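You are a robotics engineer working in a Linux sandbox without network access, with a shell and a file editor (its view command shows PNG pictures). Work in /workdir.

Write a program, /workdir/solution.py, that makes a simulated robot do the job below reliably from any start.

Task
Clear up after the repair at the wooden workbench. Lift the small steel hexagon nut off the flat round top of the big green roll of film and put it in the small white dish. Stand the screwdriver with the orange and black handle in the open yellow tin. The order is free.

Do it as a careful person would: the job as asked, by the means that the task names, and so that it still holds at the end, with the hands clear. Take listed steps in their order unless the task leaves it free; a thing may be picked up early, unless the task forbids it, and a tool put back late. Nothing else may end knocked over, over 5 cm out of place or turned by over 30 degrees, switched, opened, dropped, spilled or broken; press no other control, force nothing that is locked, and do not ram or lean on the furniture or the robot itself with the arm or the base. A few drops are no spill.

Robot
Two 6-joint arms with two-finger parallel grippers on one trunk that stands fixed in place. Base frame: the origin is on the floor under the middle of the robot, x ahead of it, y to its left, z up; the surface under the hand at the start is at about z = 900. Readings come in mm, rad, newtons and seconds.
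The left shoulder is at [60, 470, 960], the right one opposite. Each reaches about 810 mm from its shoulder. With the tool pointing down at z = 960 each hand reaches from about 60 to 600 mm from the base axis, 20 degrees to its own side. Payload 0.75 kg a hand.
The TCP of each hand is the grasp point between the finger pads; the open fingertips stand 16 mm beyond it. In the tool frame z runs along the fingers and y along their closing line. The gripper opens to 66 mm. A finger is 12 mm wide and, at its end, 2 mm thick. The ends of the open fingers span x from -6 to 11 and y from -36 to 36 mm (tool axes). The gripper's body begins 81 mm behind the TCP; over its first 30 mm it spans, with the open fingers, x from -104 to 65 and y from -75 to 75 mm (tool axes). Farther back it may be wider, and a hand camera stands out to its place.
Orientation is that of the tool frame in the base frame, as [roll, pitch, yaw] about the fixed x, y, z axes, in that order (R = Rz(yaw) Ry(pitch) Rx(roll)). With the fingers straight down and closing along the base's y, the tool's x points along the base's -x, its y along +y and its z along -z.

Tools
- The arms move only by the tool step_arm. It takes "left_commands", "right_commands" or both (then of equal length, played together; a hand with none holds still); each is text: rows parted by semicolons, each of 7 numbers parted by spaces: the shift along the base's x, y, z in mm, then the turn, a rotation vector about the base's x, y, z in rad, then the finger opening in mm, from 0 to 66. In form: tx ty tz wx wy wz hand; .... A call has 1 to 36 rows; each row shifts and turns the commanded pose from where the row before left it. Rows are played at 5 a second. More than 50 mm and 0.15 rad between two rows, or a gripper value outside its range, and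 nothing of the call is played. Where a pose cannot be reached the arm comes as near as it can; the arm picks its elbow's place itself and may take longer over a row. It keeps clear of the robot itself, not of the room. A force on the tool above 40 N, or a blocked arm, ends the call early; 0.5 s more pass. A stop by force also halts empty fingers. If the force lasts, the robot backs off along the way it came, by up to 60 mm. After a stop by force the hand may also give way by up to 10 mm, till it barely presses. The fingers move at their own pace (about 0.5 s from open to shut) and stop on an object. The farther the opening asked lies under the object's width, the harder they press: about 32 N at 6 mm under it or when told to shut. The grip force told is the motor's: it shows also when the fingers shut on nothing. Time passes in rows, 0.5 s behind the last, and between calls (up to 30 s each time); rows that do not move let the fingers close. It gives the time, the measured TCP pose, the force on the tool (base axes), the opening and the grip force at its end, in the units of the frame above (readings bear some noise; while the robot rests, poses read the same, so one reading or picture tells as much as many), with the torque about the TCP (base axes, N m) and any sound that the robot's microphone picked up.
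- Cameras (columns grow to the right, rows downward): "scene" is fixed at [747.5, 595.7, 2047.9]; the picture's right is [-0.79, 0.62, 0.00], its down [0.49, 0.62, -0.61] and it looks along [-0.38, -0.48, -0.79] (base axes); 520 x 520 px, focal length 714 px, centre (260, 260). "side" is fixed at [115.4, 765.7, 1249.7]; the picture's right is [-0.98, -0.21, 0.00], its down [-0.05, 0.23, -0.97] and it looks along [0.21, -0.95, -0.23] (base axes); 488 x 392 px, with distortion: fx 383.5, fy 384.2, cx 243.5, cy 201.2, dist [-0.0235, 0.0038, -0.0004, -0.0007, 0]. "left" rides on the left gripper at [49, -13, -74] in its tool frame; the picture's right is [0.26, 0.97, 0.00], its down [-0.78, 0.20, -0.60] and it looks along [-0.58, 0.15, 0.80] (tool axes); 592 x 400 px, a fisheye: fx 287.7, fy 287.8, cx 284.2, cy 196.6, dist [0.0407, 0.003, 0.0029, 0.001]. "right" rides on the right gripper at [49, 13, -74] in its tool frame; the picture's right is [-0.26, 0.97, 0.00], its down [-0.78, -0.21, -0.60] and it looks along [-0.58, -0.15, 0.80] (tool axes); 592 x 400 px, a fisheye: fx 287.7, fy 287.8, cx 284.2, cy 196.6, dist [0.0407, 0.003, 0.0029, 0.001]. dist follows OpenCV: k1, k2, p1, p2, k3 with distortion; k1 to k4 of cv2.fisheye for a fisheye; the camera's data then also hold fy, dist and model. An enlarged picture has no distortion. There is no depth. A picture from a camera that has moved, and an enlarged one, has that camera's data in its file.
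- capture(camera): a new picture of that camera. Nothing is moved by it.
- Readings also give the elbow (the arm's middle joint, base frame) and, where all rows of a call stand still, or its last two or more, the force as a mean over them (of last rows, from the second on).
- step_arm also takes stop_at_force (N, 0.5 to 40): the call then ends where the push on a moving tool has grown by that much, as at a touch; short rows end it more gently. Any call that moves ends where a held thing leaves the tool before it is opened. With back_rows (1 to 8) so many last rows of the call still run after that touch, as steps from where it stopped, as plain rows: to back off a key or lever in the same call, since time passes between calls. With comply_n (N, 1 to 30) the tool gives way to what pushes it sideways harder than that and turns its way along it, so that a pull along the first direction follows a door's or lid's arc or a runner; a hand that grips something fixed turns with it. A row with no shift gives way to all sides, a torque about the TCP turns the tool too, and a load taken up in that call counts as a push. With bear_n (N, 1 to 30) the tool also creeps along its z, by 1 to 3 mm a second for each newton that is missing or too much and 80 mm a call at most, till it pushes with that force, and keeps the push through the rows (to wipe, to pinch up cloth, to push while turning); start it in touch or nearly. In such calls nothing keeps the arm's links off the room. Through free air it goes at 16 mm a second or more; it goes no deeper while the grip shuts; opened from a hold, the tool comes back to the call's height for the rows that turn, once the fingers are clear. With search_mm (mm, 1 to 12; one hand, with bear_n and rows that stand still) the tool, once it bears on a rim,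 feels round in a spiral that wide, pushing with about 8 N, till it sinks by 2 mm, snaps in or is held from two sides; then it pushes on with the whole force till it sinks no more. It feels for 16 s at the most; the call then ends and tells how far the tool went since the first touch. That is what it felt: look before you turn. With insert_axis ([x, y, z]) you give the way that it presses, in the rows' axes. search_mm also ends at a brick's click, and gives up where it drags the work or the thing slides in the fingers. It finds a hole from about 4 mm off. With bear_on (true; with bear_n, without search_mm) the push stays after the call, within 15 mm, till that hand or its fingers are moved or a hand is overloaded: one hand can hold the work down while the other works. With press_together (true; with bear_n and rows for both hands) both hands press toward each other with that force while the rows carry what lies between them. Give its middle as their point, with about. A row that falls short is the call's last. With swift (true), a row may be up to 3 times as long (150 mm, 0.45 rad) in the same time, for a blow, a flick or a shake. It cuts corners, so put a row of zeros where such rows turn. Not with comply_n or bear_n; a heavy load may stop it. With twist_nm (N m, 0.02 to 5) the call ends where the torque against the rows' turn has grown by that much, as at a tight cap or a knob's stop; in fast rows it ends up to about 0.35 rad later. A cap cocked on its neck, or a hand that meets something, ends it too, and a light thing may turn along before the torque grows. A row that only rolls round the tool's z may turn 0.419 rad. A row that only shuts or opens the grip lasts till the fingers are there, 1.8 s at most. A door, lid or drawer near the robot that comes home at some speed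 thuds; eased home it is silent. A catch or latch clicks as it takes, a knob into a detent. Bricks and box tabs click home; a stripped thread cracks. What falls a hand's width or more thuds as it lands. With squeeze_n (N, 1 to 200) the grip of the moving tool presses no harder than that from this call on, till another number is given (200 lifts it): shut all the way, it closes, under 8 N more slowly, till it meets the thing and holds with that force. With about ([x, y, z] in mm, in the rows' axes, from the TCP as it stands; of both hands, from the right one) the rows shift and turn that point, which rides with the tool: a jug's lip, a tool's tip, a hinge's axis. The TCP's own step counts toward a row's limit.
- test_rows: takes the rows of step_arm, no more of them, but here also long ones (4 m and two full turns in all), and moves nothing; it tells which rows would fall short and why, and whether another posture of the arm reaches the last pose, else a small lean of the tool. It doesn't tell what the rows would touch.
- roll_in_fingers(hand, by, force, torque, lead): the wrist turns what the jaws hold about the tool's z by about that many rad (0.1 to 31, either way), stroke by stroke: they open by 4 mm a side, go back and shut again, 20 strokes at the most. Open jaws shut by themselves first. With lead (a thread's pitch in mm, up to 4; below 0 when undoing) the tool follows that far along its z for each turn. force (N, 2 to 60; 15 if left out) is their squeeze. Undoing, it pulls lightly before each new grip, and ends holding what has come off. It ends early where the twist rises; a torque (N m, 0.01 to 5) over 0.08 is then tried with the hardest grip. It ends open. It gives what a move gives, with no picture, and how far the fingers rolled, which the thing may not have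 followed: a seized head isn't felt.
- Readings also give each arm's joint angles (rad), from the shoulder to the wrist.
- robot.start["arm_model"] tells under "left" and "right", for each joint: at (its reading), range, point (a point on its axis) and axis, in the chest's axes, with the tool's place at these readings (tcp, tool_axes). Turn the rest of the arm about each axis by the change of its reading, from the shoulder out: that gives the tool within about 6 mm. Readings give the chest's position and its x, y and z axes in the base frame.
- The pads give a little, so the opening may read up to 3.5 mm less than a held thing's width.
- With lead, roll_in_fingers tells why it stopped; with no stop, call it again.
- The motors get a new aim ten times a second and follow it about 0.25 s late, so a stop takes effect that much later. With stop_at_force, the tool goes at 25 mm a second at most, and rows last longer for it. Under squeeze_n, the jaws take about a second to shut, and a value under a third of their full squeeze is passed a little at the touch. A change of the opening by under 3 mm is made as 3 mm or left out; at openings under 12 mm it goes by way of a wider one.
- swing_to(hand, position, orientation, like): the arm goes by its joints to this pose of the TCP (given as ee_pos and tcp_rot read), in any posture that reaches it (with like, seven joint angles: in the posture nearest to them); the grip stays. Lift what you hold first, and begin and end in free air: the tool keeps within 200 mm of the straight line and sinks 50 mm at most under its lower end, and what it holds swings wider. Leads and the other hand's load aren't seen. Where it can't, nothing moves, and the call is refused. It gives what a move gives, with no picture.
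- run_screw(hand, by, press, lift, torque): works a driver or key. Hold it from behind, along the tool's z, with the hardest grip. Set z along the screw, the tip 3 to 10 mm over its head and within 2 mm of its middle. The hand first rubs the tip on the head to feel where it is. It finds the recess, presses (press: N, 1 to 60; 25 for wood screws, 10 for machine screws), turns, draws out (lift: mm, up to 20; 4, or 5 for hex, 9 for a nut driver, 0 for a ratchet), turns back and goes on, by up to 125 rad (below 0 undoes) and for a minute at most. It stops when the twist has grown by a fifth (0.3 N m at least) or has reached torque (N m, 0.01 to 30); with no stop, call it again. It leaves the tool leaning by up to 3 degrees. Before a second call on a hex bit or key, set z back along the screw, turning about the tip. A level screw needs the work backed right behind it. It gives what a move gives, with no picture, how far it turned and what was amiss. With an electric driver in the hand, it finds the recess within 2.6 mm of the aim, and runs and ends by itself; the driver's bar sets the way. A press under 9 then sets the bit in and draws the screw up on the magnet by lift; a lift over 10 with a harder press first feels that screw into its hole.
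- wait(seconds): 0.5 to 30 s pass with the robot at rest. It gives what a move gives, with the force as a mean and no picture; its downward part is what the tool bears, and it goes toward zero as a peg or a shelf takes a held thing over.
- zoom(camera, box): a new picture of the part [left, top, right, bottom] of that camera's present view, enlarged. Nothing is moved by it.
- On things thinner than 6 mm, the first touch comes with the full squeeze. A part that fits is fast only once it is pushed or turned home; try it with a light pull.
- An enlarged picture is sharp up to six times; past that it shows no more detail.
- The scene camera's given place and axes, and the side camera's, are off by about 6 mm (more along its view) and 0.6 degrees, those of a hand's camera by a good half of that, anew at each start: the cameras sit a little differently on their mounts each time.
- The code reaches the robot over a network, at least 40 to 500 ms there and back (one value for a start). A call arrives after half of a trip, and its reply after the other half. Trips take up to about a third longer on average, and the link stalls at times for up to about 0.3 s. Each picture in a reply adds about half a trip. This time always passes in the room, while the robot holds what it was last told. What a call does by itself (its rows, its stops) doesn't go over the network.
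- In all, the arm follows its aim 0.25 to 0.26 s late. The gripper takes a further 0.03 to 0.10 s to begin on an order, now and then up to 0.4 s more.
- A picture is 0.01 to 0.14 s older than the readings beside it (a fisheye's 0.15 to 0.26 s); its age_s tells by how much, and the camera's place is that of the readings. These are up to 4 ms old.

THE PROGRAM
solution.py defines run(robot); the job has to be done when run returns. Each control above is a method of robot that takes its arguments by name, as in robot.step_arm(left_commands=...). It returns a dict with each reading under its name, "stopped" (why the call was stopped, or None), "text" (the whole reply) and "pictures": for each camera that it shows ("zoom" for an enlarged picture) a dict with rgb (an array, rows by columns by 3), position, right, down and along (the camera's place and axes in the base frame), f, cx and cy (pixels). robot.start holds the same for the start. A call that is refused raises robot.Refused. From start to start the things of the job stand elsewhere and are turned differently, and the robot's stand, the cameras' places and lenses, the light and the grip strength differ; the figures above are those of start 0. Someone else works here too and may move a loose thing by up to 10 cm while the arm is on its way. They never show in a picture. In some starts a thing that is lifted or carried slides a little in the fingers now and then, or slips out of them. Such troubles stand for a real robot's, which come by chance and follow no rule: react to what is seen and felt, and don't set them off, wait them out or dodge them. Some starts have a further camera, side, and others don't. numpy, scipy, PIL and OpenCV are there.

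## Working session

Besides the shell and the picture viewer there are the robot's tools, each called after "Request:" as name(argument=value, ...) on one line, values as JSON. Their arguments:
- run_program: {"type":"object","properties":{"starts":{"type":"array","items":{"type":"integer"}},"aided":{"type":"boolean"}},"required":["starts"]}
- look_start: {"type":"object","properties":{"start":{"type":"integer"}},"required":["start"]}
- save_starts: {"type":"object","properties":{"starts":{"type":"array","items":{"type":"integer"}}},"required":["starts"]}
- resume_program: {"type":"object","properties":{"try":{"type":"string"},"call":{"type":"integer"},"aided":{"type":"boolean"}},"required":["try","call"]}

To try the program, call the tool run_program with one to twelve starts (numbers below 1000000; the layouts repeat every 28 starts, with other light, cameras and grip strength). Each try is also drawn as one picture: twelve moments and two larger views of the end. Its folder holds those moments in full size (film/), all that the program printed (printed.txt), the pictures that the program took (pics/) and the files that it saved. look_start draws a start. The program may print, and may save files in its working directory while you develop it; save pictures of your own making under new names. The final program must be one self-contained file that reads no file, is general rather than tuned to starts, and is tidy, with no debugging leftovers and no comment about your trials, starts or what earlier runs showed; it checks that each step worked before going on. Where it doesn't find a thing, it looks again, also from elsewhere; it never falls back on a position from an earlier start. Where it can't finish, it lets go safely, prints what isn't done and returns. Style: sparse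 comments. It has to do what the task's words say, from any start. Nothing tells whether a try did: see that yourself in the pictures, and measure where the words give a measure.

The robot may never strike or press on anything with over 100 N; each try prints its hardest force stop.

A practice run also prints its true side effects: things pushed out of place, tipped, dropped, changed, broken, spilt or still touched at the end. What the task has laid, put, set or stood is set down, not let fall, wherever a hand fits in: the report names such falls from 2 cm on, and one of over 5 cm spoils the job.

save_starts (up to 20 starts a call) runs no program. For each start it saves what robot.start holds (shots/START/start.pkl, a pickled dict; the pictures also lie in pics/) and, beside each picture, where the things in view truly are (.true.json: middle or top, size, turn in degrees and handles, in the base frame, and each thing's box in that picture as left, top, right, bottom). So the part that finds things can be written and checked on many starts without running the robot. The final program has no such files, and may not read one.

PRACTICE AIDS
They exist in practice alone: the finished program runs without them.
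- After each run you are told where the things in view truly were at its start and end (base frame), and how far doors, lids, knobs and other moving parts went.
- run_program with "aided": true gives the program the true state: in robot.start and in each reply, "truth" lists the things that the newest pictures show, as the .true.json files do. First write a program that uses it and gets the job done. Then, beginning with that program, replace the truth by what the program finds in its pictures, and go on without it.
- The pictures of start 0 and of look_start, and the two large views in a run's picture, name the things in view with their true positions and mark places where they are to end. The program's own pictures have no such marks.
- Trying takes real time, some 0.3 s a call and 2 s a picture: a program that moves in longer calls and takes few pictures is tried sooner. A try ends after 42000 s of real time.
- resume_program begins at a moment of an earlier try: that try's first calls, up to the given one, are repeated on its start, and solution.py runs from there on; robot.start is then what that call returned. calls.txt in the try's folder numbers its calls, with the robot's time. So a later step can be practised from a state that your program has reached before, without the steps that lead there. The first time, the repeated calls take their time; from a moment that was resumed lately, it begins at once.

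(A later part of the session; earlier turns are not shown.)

```bash
cd /workdir && sed -n 1,480p solution.py
```

```text
"""Puts the nut from the film roll in the dish and stands the screwdriver in the tin.

Lengths are in mm, angles in rad. The scene camera gives a rough map; each grasp and each
setting-down is steered by the hand's own camera, by fitting the things' known shapes to edges.
"""
from collections import namedtuple
from contextlib import suppress

import cv2
import numpy as np
from scipy.spatial.transform import Rotation

BENCH = 900.0
X, Y, Z = np.eye(3)
ORIGIN = np.zeros(3)


class Trouble(Exception):
    """A step didn't work and has to be begun anew."""


class Lost(Trouble):
    """A thing wasn't found anywhere on the bench."""


# ---------------------------------------------------------------- geometry

class Pose(namedtuple("Pose", "pos rot")):
    """One pose, or an array of them."""

    def __matmul__(self, other):
        return Pose(self.pos + (self.rot @ other.pos[..., None])[..., 0], self.rot @ other.rot)

    def inverse(self):
        back = np.swapaxes(self.rot, -1, -2)
        return Pose(-(back @ self.pos[..., None])[..., 0], back)

    def place(self, points):
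        pos = self.pos if points.ndim == 1 else self.pos[..., None, :]
        return pos + points @ np.swapaxes(self.rot, -1, -2)

    def local(self, points):
        return (points - self.pos) @ self.rot

    def shifted(self, by):
        return Pose(self.pos + by, self.rot)

    def nudged(self, by):
        return Pose(self.pos + by[..., :3], turn(by[..., 3:]) @ self.rot)

    def minus(self, other):
        return np.concatenate([self.pos - other.pos, turn_vector(self.rot @ np.swapaxes(other.rot, -1, -2))], -1)

    def pick(self, index):
        return Pose(self.pos[index], self.rot[index])


def norm(v):
    return np.sqrt(np.sum(v * v, -1))


def unit(v):
    return v / (norm(v)[..., None] + 1e-12)


def turn(vector):
    if vector.ndim == 1:
        return cv2.Rodrigues(vector)[0]
    return Rotation.from_rotvec(vector.reshape(-1, 3)).as_matrix().reshape(*vector.shape, 3)


def about(axis, angle):
    return turn(np.multiply.outer(angle, axis))


def turn_vector(rot):
    return Rotation.from_matrix(rot).as_rotvec()


def lever(point):
    """Takes a small shift and turn at the origin to the shift and turn that it makes at point."""
    return np.block([[np.eye(3), np.cross(np.eye(3), point).T], [np.zeros((3, 3)), np.eye(3)]])


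def scatter(spread):
    return np.diag(np.square(spread, dtype=float))


def ramp(v, zero, one):
    return np.clip((v - zero) / (one - zero), 0, 1)


def heading(angle):
    return np.stack([np.cos(angle), np.sin(angle), np.zeros_like(angle)], -1)


def bearing(v):
    return np.arctan2(v[..., 1], v[..., 0])


def round_angles(count):
    return np.arange(count) * 2 * np.pi / count


def circle(radius, z, count):
    return radius * heading(round_angles(count)) + z * Z


def combinations(*values):
    return np.stack(np.meshgrid(*values, indexing="ij"), -1).reshape(-1, len(values)).astype(float)


def block(*spans):
    return combinations(*(np.linspace(a, b, int((b - a) / 25) + 2) for a, b in spans))


# ---------------------------------------------------------------- pictures

WOOD_TINT = np.array([0.245, 0.35])


def camera_pose(picture):
    axes = np.array([picture["right"], picture["down"], picture["along"]], float).T
    return Pose(np.array(picture["position"], float), Rotation.from_matrix(axes).as_matrix())


def colour_maps(rgb):
    """A map from 0 to 1 for each kind of colour; the bench's wood sets the white balance."""
    log = np.log(rgb + 4)
    tint = np.dstack([log[..., 0] - log[..., 1], log[..., 1] - log[..., 2], log[..., 1]])
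    flat = tint[::3, ::3].reshape(-1, 3)
    woody = flat[(np.abs(flat[:, :2] - WOOD_TINT) < [0.14, 0.2]).all(1) & (flat[:, 2] > 3.8)]
    wood = np.median(woody, 0) if len(woody) > 0.02 * len(flat) else np.array([*WOOD_TINT, 4.8])
    red, yellow, light = np.moveaxis(tint - wood + [*WOOD_TINT, 0], -1, 0).astype(np.float32)
    warm = red + yellow
    grey = ramp(warm, 0.4, 0.25) * ramp(red, -0.3, -0.2) * ramp(yellow, -0.2, -0.1)
    maps = {
        "wood": ramp(warm, 0.28, 0.42) * ramp(red, 0.05, 0.13) * ramp(red, 0.42, 0.35) * ramp(yellow, 0.75, 0.6),
        "orange": ramp(red, 0.27, 0.38) * ramp(yellow, 0.22, 0.35) * ramp(yellow, 1.0, 0.8),
        "yellow": ramp(yellow - 1.5 * red, 0.15, 0.35) * ramp(yellow, 0.25, 0.4) * ramp(red, -0.1, 0),
        "film": ramp(yellow, 0.45, 0.75) * ramp(red, -0.05, -0.2),
        "pale": grey * ramp(red, 0, -0.05) * ramp(yellow, 0, 0.05) * ramp(light, -0.6, -0.3),
        "white": grey * ramp(light, -0.4, -0.1),
        "black": np.maximum(grey * ramp(light, 0.1, -0.15), ramp(warm, 0.6, 0.45) * ramp(light, -0.6, -0.9)),
        "steel": ramp(warm, 0.45, 0.25),
        "hollow": np.maximum(ramp(red, 0.15, 0.05) * ramp(light, 0.25, 0), ramp(light, -0.2, -0.5)),
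        "dark": ramp(light, 0.1, -0.6),
    }
    maps["tin"] = np.maximum(maps["yellow"], 0.6 * maps["white"])
    maps["cap"] = np.maximum(maps["orange"], 0.6 * ramp(red, 0.05, 0.15) * (1 - maps["yellow"]))
    maps["core"] = np.maximum(ramp(warm, 0.25, 0.45), ramp(light, -0.6, -0.9))
    return maps


def sample(image, pixels):
    flat = np.clip(pixels.reshape(-1, 2) - 0.5, -9, 9999).astype(np.float32)
    padded = np.resize(flat, (len(flat) // 512 + 1, 512, 2)) if len(flat) else np.zeros((1, 1, 2), np.float32)
    values = cv2.remap(image, padded, None, cv2.INTER_LINEAR, borderValue=0)
    return values.reshape(-1, *image.shape[2:])[:len(flat)].reshape(*pixels.shape[:-1], *image.shape[2:])


class View:
    """A picture, its camera's pose and the covariance of that pose's error."""

    def __init__(self, picture, pose):
        self.picture, self.pose, self.doubt = picture, pose, np.zeros((6, 6))
        self.rgb = cv2.GaussianBlur(picture["rgb"].astype(np.float32), (0, 0), 0.7)
        self.maps = colour_maps(self.rgb)
        self.free = np.ones(self.rgb.shape[:2], np.float32)
        if picture.get("model") == "fisheye":
            rows, columns = np.indices(self.free.shape)
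            self.free[np.hypot(columns - picture["cx"], rows - picture["cy"]) > 1.12 * picture["f"]] = 0

    def project(self, points):
        p = self.picture
        x, y, z = np.moveaxis(self.pose.local(points), -1, 0)
        if p.get("model") == "fisheye":
            off = np.hypot(x, y) + 1e-9
            angle = np.minimum(np.arctan2(off, z), 1.6)
            gain = angle * np.polyval([*p["dist"][::-1], 1], angle ** 2) / off
        else:
            gain = 1 / np.maximum(z, 1e-3)
            if "dist" in p:
                gain = gain * np.polyval([*p["dist"][1::-1], 1], np.minimum((x * x + y * y) * gain ** 2, 2))
        return np.stack([p["cx"] + p["f"] * gain * x, p["cy"] + p.get("fy", p["f"]) * gain * y], -1)

    def shows(self, colour, points):
        pixels = self.project(points)
        return sample(self.free, pixels) * (sample(self.maps[colour], pixels) if colour else 1)

    def hide(self, points):
        hull = cv2.convexHull(np.clip(self.project(points), -5000, 5000).astype(np.int32))
        cv2.fillConvexPoly(self.free, hull, 0)
        cv2.polylines(self.free, [hull], True, 0, 5)


# ---------------------------------------------------------------- shapes
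# A shape has patches (colour, points, least share) for the search, and for the fit an outline:
# pieces of (colour, points, tangents, directions into that colour) as seen from an eye.

def straight_edge(colour, a, b, inside, count):
    points = np.linspace(a, b, count + 2)[1:-1]
    return colour, points, np.tile(unit(b - a), (count, 1)), unit(inside - points)


def ring_edge(colour, radius, z, eye, outward=0, upward=0, facing=0, count=48):
    out = circle(1, 0, count)
    points = out * radius + z * Z
    keep = facing * np.sum(out * (eye - points), 1) >= 0
    return colour, points[keep], np.cross(Z, out)[keep], (outward * out + upward * Z)[keep]


def limb_edge(colour, profile, heights, eye):
    radius = np.interp(heights, *profile)
    slope = np.interp(heights + 0.5, *profile) - np.interp(heights - 0.5, *profile)
    cos = (radius + slope * (eye[2] - heights)) / max(norm(eye[:2]), 1e-6)
    keep = np.abs(cos) < 1
    angle = np.arccos(cos[keep])
    out = heading(bearing(eye) + np.r_[angle, -angle])
    radius, slope, heights = (np.tile(v[keep], 2)[:, None] for v in (radius, slope, heights))
    points, normals = out * radius + heights * Z, unit(out - slope * Z)
    return colour, points, unit(np.cross(normals, points - eye)), -normals


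def hull_edge(cloud, eye, count):
    """Points evenly along the outline of a convex body, their tangents and the directions into it."""
    ahead = unit(cloud.mean(0) - eye)
    across = np.linalg.svd(ahead[None])[2][1:]
    flat = (cloud - eye) @ across.T / ((cloud - eye) @ ahead)[:, None]
    hull = cv2.convexHull(flat.astype(np.float32), returnPoints=False)[:, 0]
    hull = np.r_[hull, hull[0]]
    run = np.r_[0, np.cumsum(norm(np.diff(flat[hull], axis=0)))]
    points = np.stack([np.interp(np.arange(count) / count * run[-1], run, axis) for axis in cloud[hull].T], 1)
    return points, unit(np.roll(points, -1, 0) - np.roll(points, 1, 0)), unit(cloud.mean(0) - points)


class Upright:
    """A round thing that stands on its origin."""
    rests = np.eye(3)[None]
    level = BENCH
    spread = [12, 12, 0, 0, 0, 0]
    hollow, rough = True, 0.5

    def fallen(self, pose):
        return Pose(np.r_[pose.pos[:2], BENCH], np.eye(3))

    def gripped(self, pose):
        return pose

    def hidden(self, points, eye):
        rise = np.clip((self.height - 0.5 - points[..., 2]) / (eye[..., 2] - points[..., 2]), 0, 1)
        way = (eye - points)[..., :2]
        along = np.clip(-np.sum(points[..., :2] * way, -1) / (np.sum(way * way, -1) + 1e-9), 0, rise)
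        return (norm(points[..., :2] + along[..., None] * way) < self.radius - 3) & (rise > 0)

    def gap(self, points):
        out, up = norm(points[..., :2]) - self.radius, points[..., 2] - self.height
        if self.hollow:
            out = np.abs(out + 1.5) - 1.5
        return np.hypot(np.maximum(out, 0), np.maximum(up, 0)) + np.minimum(np.maximum(out, up), 0)


class Roll(Upright):
    name = "film roll"
    size, radius, height, core, hollow = 130.0, 100.0, 130.0, 42.5, False
    patches = [("core", circle(28, 130, 8), 0.7),
               ("pale", np.vstack([circle(58, 130, 16), circle(85, 130, 20)]), 0.7),
               ("film", np.vstack([circle(100, z, 24) for z in (45, 90)]), 0.0)]

    def outline(self, eye):
        return [ring_edge("pale", self.radius - 0.5, self.height, eye, outward=-1, count=72),
                ring_edge("pale", self.core, self.height, eye, outward=1),
                ring_edge("film", self.radius, 0, eye, upward=1, facing=1),
                limb_edge("film", ([0, 130], [100, 100]), np.linspace(15, 115, 8), eye)]


class Dish(Upright):
    name = "dish"
    size, radius, height, floor = 40.0, 39.3, 30.0, 4.0
    patches = [("white", np.vstack([circle(12, 30, 4), circle(30, 30, 12)]), 0.7),
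               ("wood", circle(54, 0, 24), 0.35)]

    def outline(self, eye):
        return [ring_edge("white", self.radius, self.height, eye, outward=-1, facing=-1),
                ring_edge("white", 36.5, 1, eye, outward=-1, facing=1),
                limb_edge("white", ([0, 30], [37.5, 39.3]), np.linspace(8, 26, 3), eye)]


class Tin(Upright):
    name = "tin"
    size, radius, height, floor, mouth = 40.0, 41.0, 105.0, 3.0, 39.5
    patches = [("hollow", np.vstack([circle(12, 105, 4), circle(29, 105, 12)]), 0.55),
               ("wood", circle(58, 0, 24), 0.3),
               ("tin", np.vstack([circle(41, z, 24) for z in (25, 50, 72)]), 0.0)]

    def outline(self, eye):
        return [ring_edge("dark", self.mouth, self.height, eye, outward=-1),
                ring_edge("tin", self.radius, 88, eye, upward=-1, facing=1, count=32),
                ring_edge("tin", self.radius, 4, eye, upward=1, facing=1, count=32),
                limb_edge("tin", ([0, 105], [41, 41]), np.linspace(12, 80, 8), eye)]


class Driver:
    """The screwdriver; its z runs from its middle to its tip, and its x points down where it lies."""
    name = "screwdriver"
    size, half, height, rough = 25.0, 102.0, 16.0, 0.9
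    rests = about(Z, round_angles(48)) @ about(Y, np.pi / 2)
    level = BENCH + 15.5
    spread = [12, 12, 0.7, 0.015, 0.015, 0.2]
    profile = ([-102, -100, -96, -92, -50, -35, -24, -16, -7, -1, 1, 98, 102],
               [0, 9, 14.5, 16.3, 16.2, 14.6, 12.6, 12.3, 13.3, 11.5, 3, 3, 0])
    handle = np.vstack([circle(radius, z, 36) for z, radius in zip(*profile) if z < -20])
    neck = np.vstack([circle(radius, z, 36) for z, radius in zip(*profile) if -30 < z < 2])
    patches = [("black", combinations([0], [-6, 6], [-72, -60, -48, -36]), 0.4),
               ("cap", combinations([0], [-8, 0, 8], [-97, -92]), 0.2),
               ("cap", combinations([0], [-5, 5], [-16, -8]), 0.2),
               ("wood", combinations([12], [-32, 32], [-80, -55, -30, 30, 60]), 0.0),
               ("steel", np.linspace(20 * Z, 95 * Z, 8), 0.0)]

    def fallen(self, pose):
        return Pose(np.r_[pose.pos[:2], self.level], about(Z, bearing(pose.rot[:, 2])) @ self.rests[0])

    def gripped(self, pose):
        """Closing pads turn it into their plane."""
        axis, place = unit(pose.rot[:, 2] * [1, 0, 1]), pose.inverse().pos[2]
        return Pose(pose.place(place * Z) * [1, 0, 1] - place * axis, turn(np.cross(pose.rot[:, 2], axis)) @ pose.rot)

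    def hidden(self, points, eye):
        way, bands = eye - points, [-84, -24, 1]
        surface = points[..., 2] + 15 * way[..., 2] / (norm(way[..., :2]) + 1e-9)
        return np.digitize(surface, bands) != np.digitize(points[..., 2], bands)

    def gap(self, points):
        z = points[..., 2]
        return np.hypot(norm(points[..., :2]), np.maximum(np.abs(z) - 95, 0)) - np.where(z < 5, 17, 4)

    def outline(self, eye):
        handle, neck = hull_edge(self.handle, eye, 64), hull_edge(self.neck, eye, 28)
        z = handle[0][:, 2]
        pieces = [("orange", *(part[z < -86] for part in handle)),
                  ("black", *(part[(z > -82) & (z < -27)] for part in handle)),
                  ("orange", *(part[neck[0][:, 2] > -22] for part in neck)),
                  ring_edge("orange", 16.2, -84, eye, upward=-1, facing=1, count=16),
                  ring_edge("orange", 12.6, -24, eye, upward=1, facing=1, count=16),
                  limb_edge("steel", self.profile, np.arange(8., 85, 8), eye),
                  limb_edge("black", self.profile, np.r_[90., 95, 100], eye)]
        seen = []
        for colour, points, tangents, inward in pieces:
            ray = points[:, None] + unit(eye - points)[:, None] * np.arange(4, 150, 4)[:, None]
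            keep = (norm(ray[..., :2]) > np.interp(ray[..., 2], *self.profile) - 0.5).all(1)
            seen.append((colour, points[keep], tangents[keep], inward[keep]))
        return seen


class Handle(Driver):
    """What shows of the screwdriver when it stands in the tin."""
    spread = [5, 5, 2, 0.04, 0.04, 0.04]
    patches = Driver.patches[:2]

    def outline(self, eye):
        return super().outline(eye)[:5]


class Nut(Upright):
    """It lies on its origin, with a corner toward its x."""
    name = "nut"
    size, radius, height, bore, rough = 20.0, 9.24, 8.0, 4.25, 0.2
    spread = [2, 2, 0.3, 0, 0, 0.1]

    def gripped(self, pose):
        return pose.shifted(-pose.place(self.height / 2 * Z)[1] * Y)

    def face(self, eye, count=4):
        top = circle(self.radius, self.height, 6)
        return [ring_edge(None, self.bore, self.height, eye, outward=1, count=3 * count),
                *(straight_edge(None, top[k - 1], top[k], ORIGIN, count) for k in range(6))]

    def outline(self, eye):
        foot = circle(self.radius, 0, 6)
        near = [k for k in range(6) if unit(foot[k - 1] + foot[k]) @ unit(eye - foot[k]) > 0.2]
        return self.face(eye) + [straight_edge(None, foot[k - 1], foot[k], ORIGIN, 3) for k in near]


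class Fingers:
    """The two fingers, in the tool frame."""
    spread, rough = [4, 4, 4, 0.004, 0.004, 0.004], 0.15
    corners = np.array([[-21.5, 5, -40], [-1.4, -0.6, 16], [8.1, -0.6, 16], [8.1, 2.05, 16], [17.3, 21.1, -29]])

    def __init__(self, opening):
        self.opening = opening

    def outline(self, eye):
        pieces = []
        for sign in (-1, 1):
            a, b, c, d, e = (self.corners + self.opening / 2 * Y) * [1, sign, 1]
            inside = (a + d + e) / 3
            pieces += [straight_edge("black", a, b, inside, 16), straight_edge("black", b, c, inside, 6),
                       straight_edge("black", d, e, inside, 14)]
        return pieces

    def sections(self):
        """The four corners of each finger at some distances from its end."""
        back = np.array([0, 8, 16, 26, 36, 45, 56, 76, 97])
        xs = np.interp(back, [0, 56], [-1.4, -22]), np.interp(back, [0, 45, 52, 97], [8.1, 17.3, 26, 21])
        ys = np.interp(back, [0, 56], [-0.6, 5]), np.interp(back, [0, 56], [2.05, 26.5])
        finger = np.stack([np.stack([x, y + self.opening / 2, 16 - back], -1) for x in xs for y in ys], 1)
        return np.stack([finger, finger * [1, -1, 1]])


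ROLL, DISH, TIN, DRIVER, HANDLE, NUT = Roll(), Dish(), Tin(), Driver(), Handle(), Nut()


# ---------------------------------------------------------------- finding

# weight and pull: curvature and slope of the picture's likelihood at pose.
# seen: the share of the outline in view; support: the share of that which lies on edges.
Fit = namedtuple("Fit", "start pose weight pull support seen")


def sureness(found):
    return found.support * np.sqrt(found.seen)


def edge_gaps(view, pieces, pixels, normals, width):
    """How far the picture's edges lie from these outline pixels, which were found and which are in view."""
    offsets = np.arange(-int(2 * width) - 4, int(2 * width) + 5) / 2
    lines = pixels[:, None] + offsets[:, None] * normals[:, None]
    rgb, free = sample(view.rgb, lines), sample(view.free, lines) > 0.99
    edge = norm(rgb[:, 5:-3] - rgb[:, 3:-5]) * (free[:, :-8] & free[:, 8:])
    ends = np.cumsum([0] + [len(piece[1]) for piece in pieces])
    for piece, a, b in zip(pieces, ends, ends[1:]):
        if piece[0]:
            inside = sample(view.maps[piece[0]], lines[a:b])
            edge[a:b] *= ramp(inside[:, :-8] - inside[:, 8:], 0.1, 0.4)
    offsets = offsets[4:-4]
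    pick = np.argmax(edge * np.exp(-0.5 * (offsets / width) ** 2), 1)
    around = edge * (np.abs(offsets - offsets[pick][:, None]) <= 1)
    shown = free[:, free.shape[1] // 2]
    return around @ offsets / (around.sum(1) + 1e-9), shown & (edge.max(1) > 3), shown


def fit(view, shape, start, spread=None, reach=10.0):
    """Draws the shape's outline onto the picture's edges; its pose may stray from start by about spread."""
    doubt = scatter(shape.spread if spread is None else spread) + lever(start.pos) @ view.doubt @ lever(start.pos).T
    stiffness = np.linalg.inv(doubt + 1e-10 * np.eye(6))
    scale = view.picture["f"] / norm(start.pos - view.pose.pos)
    noise = np.hypot(0.5, shape.rough * scale)
    state = np.zeros(6)
    for width in np.geomspace(max(reach * scale, 3 * noise), 2 * noise, 7):
        at = start.nudged(state)
        pieces = shape.outline(at.local(view.pose.pos))
        points, tangents, inward = (np.vstack([piece[k] for piece in pieces]) for k in (1, 2, 3))
        pixels = view.project(at.place(points))
        normals = unit(view.project(at.place(points + 0.1 * tangents)) - pixels)[:, ::-1] * [1, -1]
        normals *= np.sign(np.sum(normals * (pixels - view.project(at.place(points + 0.1 * inward))), 1))[:, None]
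        gap, good, shown = edge_gaps(view, pieces, pixels, normals, width)
        if good.sum() < 8:
            return Fit(start, start, None, None, 0.0, shown.sum() / max(len(shown), 1))
        nudged = np.array([view.project(at.nudged(step).place(points)) for step in 1e-4 * np.eye(6)])
        slopes = np.sum((nudged - pixels) * normals, 2).T / 1e-4
        change = np.zeros(6)
        for tolerance in np.array([1, 0.6, 0.4, 0.4]) * width:
            trust = good / (1 + ((gap - slopes @ change) / tolerance) ** 2) ** 2 * min(1, 40 / good.sum()) / noise ** 2
            weight = slopes.T @ (slopes * trust[:, None])
            change = np.linalg.solve(weight + stiffness, slopes.T @ (trust * gap) - stiffness @ state)
        state += change
    support = np.sum(good & (np.abs(gap - slopes @ change) < 1.5 * noise)) / shown.sum()
    return Fit(start, start.nudged(state), weight, stiffness @ state, support, shown.mean())


def colour_match(view, shape, poses, patches):
    """How well the patches' colours show with the shape at each of these poses."""
    score = np.ones(len(poses.pos))
    for colour, points, least in patches:
        live = np.flatnonzero(score)
        at = poses.pick(live)
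        pixels = view.project(at.place(points))
        shown = sample(view.free, pixels) * ~shape.hidden(points[None], at.inverse().place(view.pose.pos)[:, None])
        share = (np.sum(sample(view.maps[colour], pixels) * shown, 1) + 0.25) / (shown.sum(1) + 0.5)
        score[live] *= (share + 0.3) / 1.3 * (share >= least)
```

Request:
run_program(starts=[200,201,202,203,204,205,206,207,208,209,210,211], aided=false)

```text
start 200: the program ran to its end; ended at 132 s after 78 calls; force stops 0; side effects: none; picture: runs/031_start200/film.png
truly, at the start (base frame, mm): nut middle [535.0, 119.0, 1034.0], turned -90.0 degrees; oven dish top [379.0, 127.0, 904.0], turned 106.0 degrees; cross screwdriver middle [376.0, -101.0, 915.0], turned -96.0 degrees; tea tin middle [588.0, -99.0, 952.0], turned -15.0 degrees; hex key middle [500.0, -361.0, 902.0], turned -70.0 degrees; scrubbing brush middle [417.0, -700.0, 942.0], turned 0.0 degrees; rubber mallet middle [500.0, -511.0, 929.0], turned 0.0 degrees
truly, at the end (base frame, mm): nut middle [383.0, 128.0, 908.0], turned -104.0 degrees; oven dish top [379.0, 127.0, 904.0], turned 106.0 degrees; cross screwdriver middle [580.0, -86.0, 994.0], turned -65.0 degrees; tea tin middle [587.0, -98.0, 952.0], turned -14.0 degrees; hex key middle [500.0, -361.0, 902.0], turned -70.0 degrees; scrubbing brush middle [417.0, -700.0, 942.0], turned 0.0 degrees; rubber mallet middle [500.0, -511.0, 929.0], turned 0.0 degrees; drying dish middle [379.0, 127.0, 915.0], turned 106.0 degrees
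Done: the nut is in the dish
Done: the screwdriver stands in the tin

start 201: the program ran to its end; ended at 107 s after 76 calls; force stops 0; side effects: none; picture: runs/031_start201/film.png
truly, at the start (base frame, mm): nut middle [535.0, 169.0, 1034.0], turned -90.0 degrees; oven dish top [336.0, 42.0, 904.0], turned 136.0 degrees; cross screwdriver middle [563.0, -88.0, 915.0], turned 1.0 degrees; tea tin middle [547.0, -183.0, 952.0], turned -132.0 degrees; drying dish middle [336.0, 42.0, 915.0], turned 136.0 degrees; hex key middle [500.0, -311.0, 902.0], turned -70.0 degrees
truly, at the end (base frame, mm): nut middle [335.0, 41.0, 908.0], turned -121.0 degrees; oven dish top [336.0, 42.0, 904.0], turned 136.0 degrees; cross screwdriver middle [547.0, -204.0, 990.0], turned 93.0 degrees; tea tin middle [547.0, -184.0, 952.0], turned -132.0 degrees; hex key middle [500.0, -311.0, 902.0], turned -70.0 degrees; scrubbing brush middle [417.0, -750.0, 942.0], turned 0.0 degrees; rubber mallet middle [500.0, -461.0, 929.0], turned 0.0 degrees
Done: the nut is in the dish
Done: the screwdriver stands in the tin

start 202: the program ran to its end; ended at 101 s after 74 calls; force stops 0; side effects: none; picture: runs/031_start202/film.png
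truly, at the start (base frame, mm): nut middle [535.0, 174.0, 1034.0], turned -90.0 degrees; oven dish top [344.0, 151.0, 904.0], turned 47.0 degrees; cross screwdriver middle [598.0, -21.0, 915.0], turned 27.0 degrees; tea tin middle [392.0, -176.0, 952.0], turned -11.0 degrees; scrubbing brush middle [417.0, -650.0, 942.0], turned 0.0 degrees; hex key middle [500.0, -306.0, 902.0], turned -70.0 degrees; rubber mallet middle [500.0, -456.0, 929.0], turned 0.0 degrees; drying dish middle [344.0, 151.0, 915.0], turned 47.0 degrees
truly, at the end (base frame, mm): nut middle [344.0, 149.0, 908.0], turned -106.0 degrees; oven dish top [344.0, 151.0, 904.0], turned 47.0 degrees; cross screwdriver middle [393.0, -163.0, 994.0], turned -93.0 degrees; tea tin middle [392.0, -176.0, 952.0], turned -11.0 degrees; scrubbing brush middle [417.0, -650.0, 942.0], turned 0.0 degrees; hex key middle [500.0, -306.0, 902.0], turned -70.0 degrees; rubber mallet middle [500.0, -456.0, 929.0], turned 0.0 degrees; drying dish middle [344.0, 151.0, 915.0], turned 47.0 degrees
Done: the nut is in the dish
Done: the screwdriver stands in the tin

start 203: the program ran to its end; ended at 112 s after 86 calls; force stops 0; side effects: none; picture: runs/031_start203/film.png
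truly, at the start (base frame, mm): nut middle [485.0, 232.0, 1034.0], turned -90.0 degrees; oven dish top [298.0, 268.0, 904.0], turned 154.0 degrees; cross screwdriver middle [588.0, 53.0, 915.0], turned -8.0 degrees; tea tin middle [354.0, -121.0, 952.0], turned -118.0 degrees; scrubbing brush middle [367.0, -600.0, 942.0], turned 0.0 degrees; drying dish middle [298.0, 268.0, 915.0], turned 154.0 degrees; rubber mallet middle [450.0, -398.0, 929.0], turned 0.0 degrees; film roll middle [550.0, 232.0, 965.0], turned -90.0 degrees; hex key middle [450.0, -248.0, 902.0], turned -70.0 degrees; pull wheel middle [650.0, -490.0, 930.0], turned -96.0 degrees; seal jaw middle [650.0, -368.0, 920.0], turned -96.0 degrees
truly, at the end (base frame, mm): nut middle [298.0, 270.0, 908.0], turned -106.0 degrees; oven dish top [298.0, 268.0, 904.0], turned 154.0 degrees; cross screwdriver middle [352.0, -101.0, 990.0], turned -91.0 degrees; tea tin middle [355.0, -120.0, 952.0], turned -119.0 degrees; scrubbing brush middle [367.0, -600.0, 942.0], turned 0.0 degrees; drying dish middle [298.0, 268.0, 915.0], turned 154.0 degrees; rubber mallet middle [450.0, -398.0, 929.0], turned 0.0 degrees; hex key middle [450.0, -248.0, 902.0], turned -70.0 degrees; film roll middle [550.0, 232.0, 965.0], turned -90.0 degrees; pull wheel middle [650.0, -490.0, 930.0], turned -96.0 degrees; seal jaw middle [650.0, -368.0, 920.0], turned -96.0 degrees
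Done: the nut is in the dish
Done: the screwdriver stands in the tin

start 204: the program ran to its end; ended at 246 s after 181 calls; force stops 0; side effects: none; picture: runs/031_start204/film.png
truly, at the start (base frame, mm): nut middle [594.0, 130.0, 1034.0], turned -90.0 degrees; oven dish top [499.0, 167.0, 904.0], turned 167.0 degrees; cross screwdriver middle [665.0, -94.0, 915.0], turned -99.0 degrees; tea tin middle [548.0, -187.0, 952.0], turned 74.0 degrees
truly, at the end (base frame, mm): nut middle [498.0, 167.0, 908.0], turned -45.0 degrees; oven dish top [499.0, 167.0, 904.0], turned 167.0 degrees; cross screwdriver middle [566.0, -196.0, 994.0], turned 158.0 degrees; tea tin middle [553.0, -193.0, 952.0], turned 62.0 degrees; hex key middle [559.0, -350.0, 902.0], turned -70.0 degrees; scrubbing brush middle [516.0, -750.0, 942.0], turned 0.0 degrees; rubber mallet middle [559.0, -500.0, 929.0], turned 0.0 degrees; drying dish middle [499.0, 167.0, 915.0], turned 167.0 degrees
Done: the nut is in the dish
Done: the screwdriver stands in the tin

start 205: the program ran to its end; ended at 149 s after 99 calls; force stops 0; side effects: none; picture: runs/031_start205/film.png
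truly, at the start (base frame, mm): nut middle [535.0, 123.0, 1034.0], turned -90.0 degrees; oven dish top [330.0, 167.0, 904.0], turned 39.0 degrees; cross screwdriver middle [413.0, -61.0, 915.0], turned 77.0 degrees; tea tin middle [593.0, -93.0, 952.0], turned 142.0 degrees; hex key middle [500.0, -357.0, 902.0], turned -70.0 degrees; scrubbing brush middle [417.0, -700.0, 942.0], turned 0.0 degrees; rubber mallet middle [500.0, -507.0, 929.0], turned 0.0 degrees; drying dish middle [330.0, 167.0, 915.0], turned 39.0 degrees
truly, at the end (base frame, mm): nut middle [329.0, 167.0, 908.0], turned 153.0 degrees; oven dish top [330.0, 167.0, 904.0], turned 39.0 degrees; cross screwdriver middle [572.0, -95.0, 990.0], turned 0.0 degrees; tea tin middle [592.0, -93.0, 952.0], turned 142.0 degrees; hex key middle [500.0, -357.0, 902.0], turned -70.0 degrees; scrubbing brush middle [417.0, -700.0, 942.0], turned 0.0 degrees; rubber mallet middle [500.0, -507.0, 929.0], turned 0.0 degrees; drying dish middle [330.0, 167.0, 915.0], turned 39.0 degrees
Setback: the nut isn't where it was
Done: the nut is in the dish
Done: the screwdriver stands in the tin

start 206: the program ran to its end; ended at 194 s after 103 calls; force stops 0; side effects: none; picture: runs/031_start206/film.png
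truly, at the start (base frame, mm): nut middle [535.0, 80.0, 1034.0], turned -90.0 degrees; oven dish top [440.0, 53.0, 904.0], turned 94.0 degrees; cross screwdriver middle [358.0, -77.0, 915.0], turned 168.0 degrees; tea tin middle [436.0, -208.0, 952.0], turned -136.0 degrees; drying dish middle [440.0, 53.0, 915.0], turned 94.0 degrees
truly, at the end (base frame, mm): nut middle [438.0, 52.0, 908.0], turned -76.0 degrees; oven dish top [440.0, 53.0, 904.0], turned 94.0 degrees; cross screwdriver middle [448.0, -213.0, 994.0], turned 152.0 degrees; tea tin middle [436.0, -208.0, 952.0], turned -136.0 degrees; hex key middle [500.0, -400.0, 902.0], turned -70.0 degrees; scrubbing brush middle [416.0, -750.0, 942.0], turned 0.0 degrees; rubber mallet middle [500.0, -550.0, 929.0], turned 0.0 degrees
Setback: the nut isn't where it was
Done: the nut is in the dish
Done: the screwdriver stands in the tin

start 207: the program ran to its end; ended at 191 s after 149 calls; force stops 0; side effects: none; picture: runs/031_start207/film.png
truly, at the start (base frame, mm): nut middle [535.0, 205.0, 1034.0], turned -90.0 degrees; oven dish top [413.0, 60.0, 904.0], turned -65.0 degrees; cross screwdriver middle [550.0, -50.0, 915.0], turned 178.0 degrees; tea tin middle [577.0, -193.0, 952.0], turned 87.0 degrees; drying dish middle [413.0, 60.0, 915.0], turned -65.0 degrees; hex key middle [500.0, -275.0, 902.0], turned -70.0 degrees
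truly, at the end (base frame, mm): nut middle [414.0, 60.0, 908.0], turned -89.0 degrees; oven dish top [413.0, 60.0, 904.0], turned -65.0 degrees; cross screwdriver middle [592.0, -197.0, 994.0], turned 156.0 degrees; tea tin middle [579.0, -194.0, 952.0], turned 88.0 degrees; scrubbing brush middle [417.0, -700.0, 942.0], turned 0.0 degrees; hex key middle [500.0, -275.0, 902.0], turned -70.0 degrees; rubber mallet middle [500.0, -425.0, 929.0], turned 0.0 degrees
Done: the nut is in the dish
Setback: the right arm was stopped: stopped in row 8 (right hand): the held thing left the tool; the commanded pose is now the measured one
Setback: the right arm was stopped: stopped in row 9 (right hand): the held thing left the tool; the commanded pose is now the measured one
Done: the screwdriver stands in the tin

start 208: the program ran to its end; ended at 133 s after 93 calls; force stops 0; side effects: none; picture: runs/031_start208/film.png
truly, at the start (base frame, mm): nut middle [433.0, 180.0, 1034.0], turned -90.0 degrees; oven dish top [294.0, 160.0, 904.0], turned -103.0 degrees; cross screwdriver middle [312.0, -9.0, 915.0], turned -101.0 degrees; tea tin middle [501.0, -229.0, 952.0], turned 103.0 degrees; drying dish middle [294.0, 160.0, 915.0], turned -103.0 degrees; rubber mallet middle [398.0, -450.0, 929.0], turned 0.0 degrees; film roll middle [498.0, 180.0, 965.0], turned -90.0 degrees; hex key middle [398.0, -300.0, 902.0], turned -70.0 degrees; scrubbing brush middle [367.0, -700.0, 942.0], turned 0.0 degrees; seal jaw middle [598.0, -420.0, 920.0], turned -96.0 degrees; pull wheel middle [650.0, -590.0, 930.0], turned -96.0 degrees
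truly, at the end (base frame, mm): nut middle [293.0, 159.0, 908.0], turned 136.0 degrees; oven dish top [294.0, 160.0, 904.0], turned -103.0 degrees; cross screwdriver middle [503.0, -215.0, 994.0], turned -93.0 degrees; tea tin middle [501.0, -228.0, 952.0], turned 103.0 degrees; rubber mallet middle [398.0, -450.0, 929.0], turned 0.0 degrees; hex key middle [398.0, -300.0, 902.0], turned -70.0 degrees; scrubbing brush middle [367.0, -700.0, 942.0], turned 0.0 degrees; seal jaw middle [598.0, -420.0, 920.0], turned -96.0 degrees; drying dish middle [294.0, 160.0, 915.0], turned -103.0 degrees; film roll middle [498.0, 180.0, 965.0], turned -90.0 degrees; pull wheel middle [650.0, -590.0, 930.0], turned -96.0 degrees
Setback: the nut isn't where it was
Done: the nut is in the dish
Done: the screwdriver stands in the tin

start 209: the program ran to its end; ended at 150 s after 98 calls; force stops 0; side effects: none; picture: runs/031_start209/film.png
truly, at the start (base frame, mm): nut middle [470.0, 130.0, 1034.0], turned -90.0 degrees; oven dish top [327.0, 80.0, 904.0], turned 18.0 degrees; cross screwdriver middle [500.0, -145.0, 915.0], turned 57.0 degrees; tea tin middle [356.0, -144.0, 952.0], turned 3.0 degrees; drying dish middle [327.0, 80.0, 915.0], turned 18.0 degrees; hex key middle [435.0, -350.0, 902.0], turned -70.0 degrees; film roll middle [535.0, 130.0, 965.0], turned -90.0 degrees
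truly, at the end (base frame, mm): nut middle [328.0, 81.0, 908.0], turned -119.0 degrees; oven dish top [327.0, 80.0, 904.0], turned 18.0 degrees; cross screwdriver middle [369.0, -144.0, 994.0], turned -179.0 degrees; tea tin middle [356.0, -144.0, 952.0], turned 3.0 degrees; hex key middle [435.0, -350.0, 902.0], turned -70.0 degrees; rubber mallet middle [435.0, -500.0, 929.0], turned 0.0 degrees; scrubbing brush middle [417.0, -750.0, 942.0], turned 0.0 degrees; seal jaw middle [635.0, -470.0, 920.0], turned -96.0 degrees
Done: the nut is in the dish
Setback: the right arm was stopped: stopped in row 8 (right hand): the held thing left the tool; the commanded pose is now the measured one
Done: the screwdriver stands in the tin

start 210: the program ran to its end; ended at 98 s after 76 calls; force stops 0; side effects: none; picture: runs/031_start210/film.png
truly, at the start (base frame, mm): nut middle [462.0, 130.0, 1034.0], turned -90.0 degrees; oven dish top [329.0, 172.0, 904.0], turned 80.0 degrees; cross screwdriver middle [310.0, -81.0, 915.0], turned 86.0 degrees; tea tin middle [404.0, -162.0, 952.0], turned 138.0 degrees; hex key middle [427.0, -350.0, 902.0], turned -70.0 degrees; drying dish middle [329.0, 172.0, 915.0], turned 80.0 degrees; film roll middle [527.0, 130.0, 965.0], turned -90.0 degrees
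truly, at the end (base frame, mm): nut middle [329.0, 173.0, 908.0], turned -88.0 degrees; oven dish top [329.0, 172.0, 904.0], turned 80.0 degrees; cross screwdriver middle [423.0, -227.0, 994.0], turned 153.0 degrees; tea tin middle [411.0, -222.0, 952.0], turned 138.0 degrees; hex key middle [427.0, -350.0, 902.0], turned -70.0 degrees; rubber mallet middle [427.0, -500.0, 929.0], turned 0.0 degrees; scrubbing brush middle [417.0, -750.0, 942.0], turned 0.0 degrees; drying dish middle [329.0, 172.0, 915.0], turned 80.0 degrees; seal jaw middle [627.0, -470.0, 920.0], turned -96.0 degrees
Done: the nut is in the dish
Done: the screwdriver stands in the tin

start 211: the program ran to its end; ended at 106 s after 76 calls; force stops 0; side effects: none; picture: runs/031_start211/film.png
truly, at the start (base frame, mm): nut middle [535.0, 169.0, 1034.0], turned -90.0 degrees; oven dish top [401.0, 98.0, 904.0], turned 31.0 degrees; cross screwdriver middle [426.0, -11.0, 915.0], turned -4.0 degrees; tea tin middle [397.0, -189.0, 952.0], turned 139.0 degrees; scrubbing brush middle [417.0, -650.0, 942.0], turned 0.0 degrees; hex key middle [500.0, -311.0, 902.0], turned -70.0 degrees; rubber mallet middle [500.0, -461.0, 929.0], turned 0.0 degrees
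truly, at the end (base frame, mm): nut middle [400.0, 98.0, 908.0], turned -107.0 degrees; oven dish top [401.0, 98.0, 904.0], turned 31.0 degrees; cross screwdriver middle [398.0, -176.0, 994.0], turned -94.0 degrees; tea tin middle [397.0, -189.0, 952.0], turned 139.0 degrees; scrubbing brush middle [417.0, -650.0, 942.0], turned 0.0 degrees; hex key middle [500.0, -311.0, 902.0], turned -70.0 degrees; rubber mallet middle [500.0, -461.0, 929.0], turned 0.0 degrees
Done: the nut is in the dish
Done: the screwdriver stands in the tin
```

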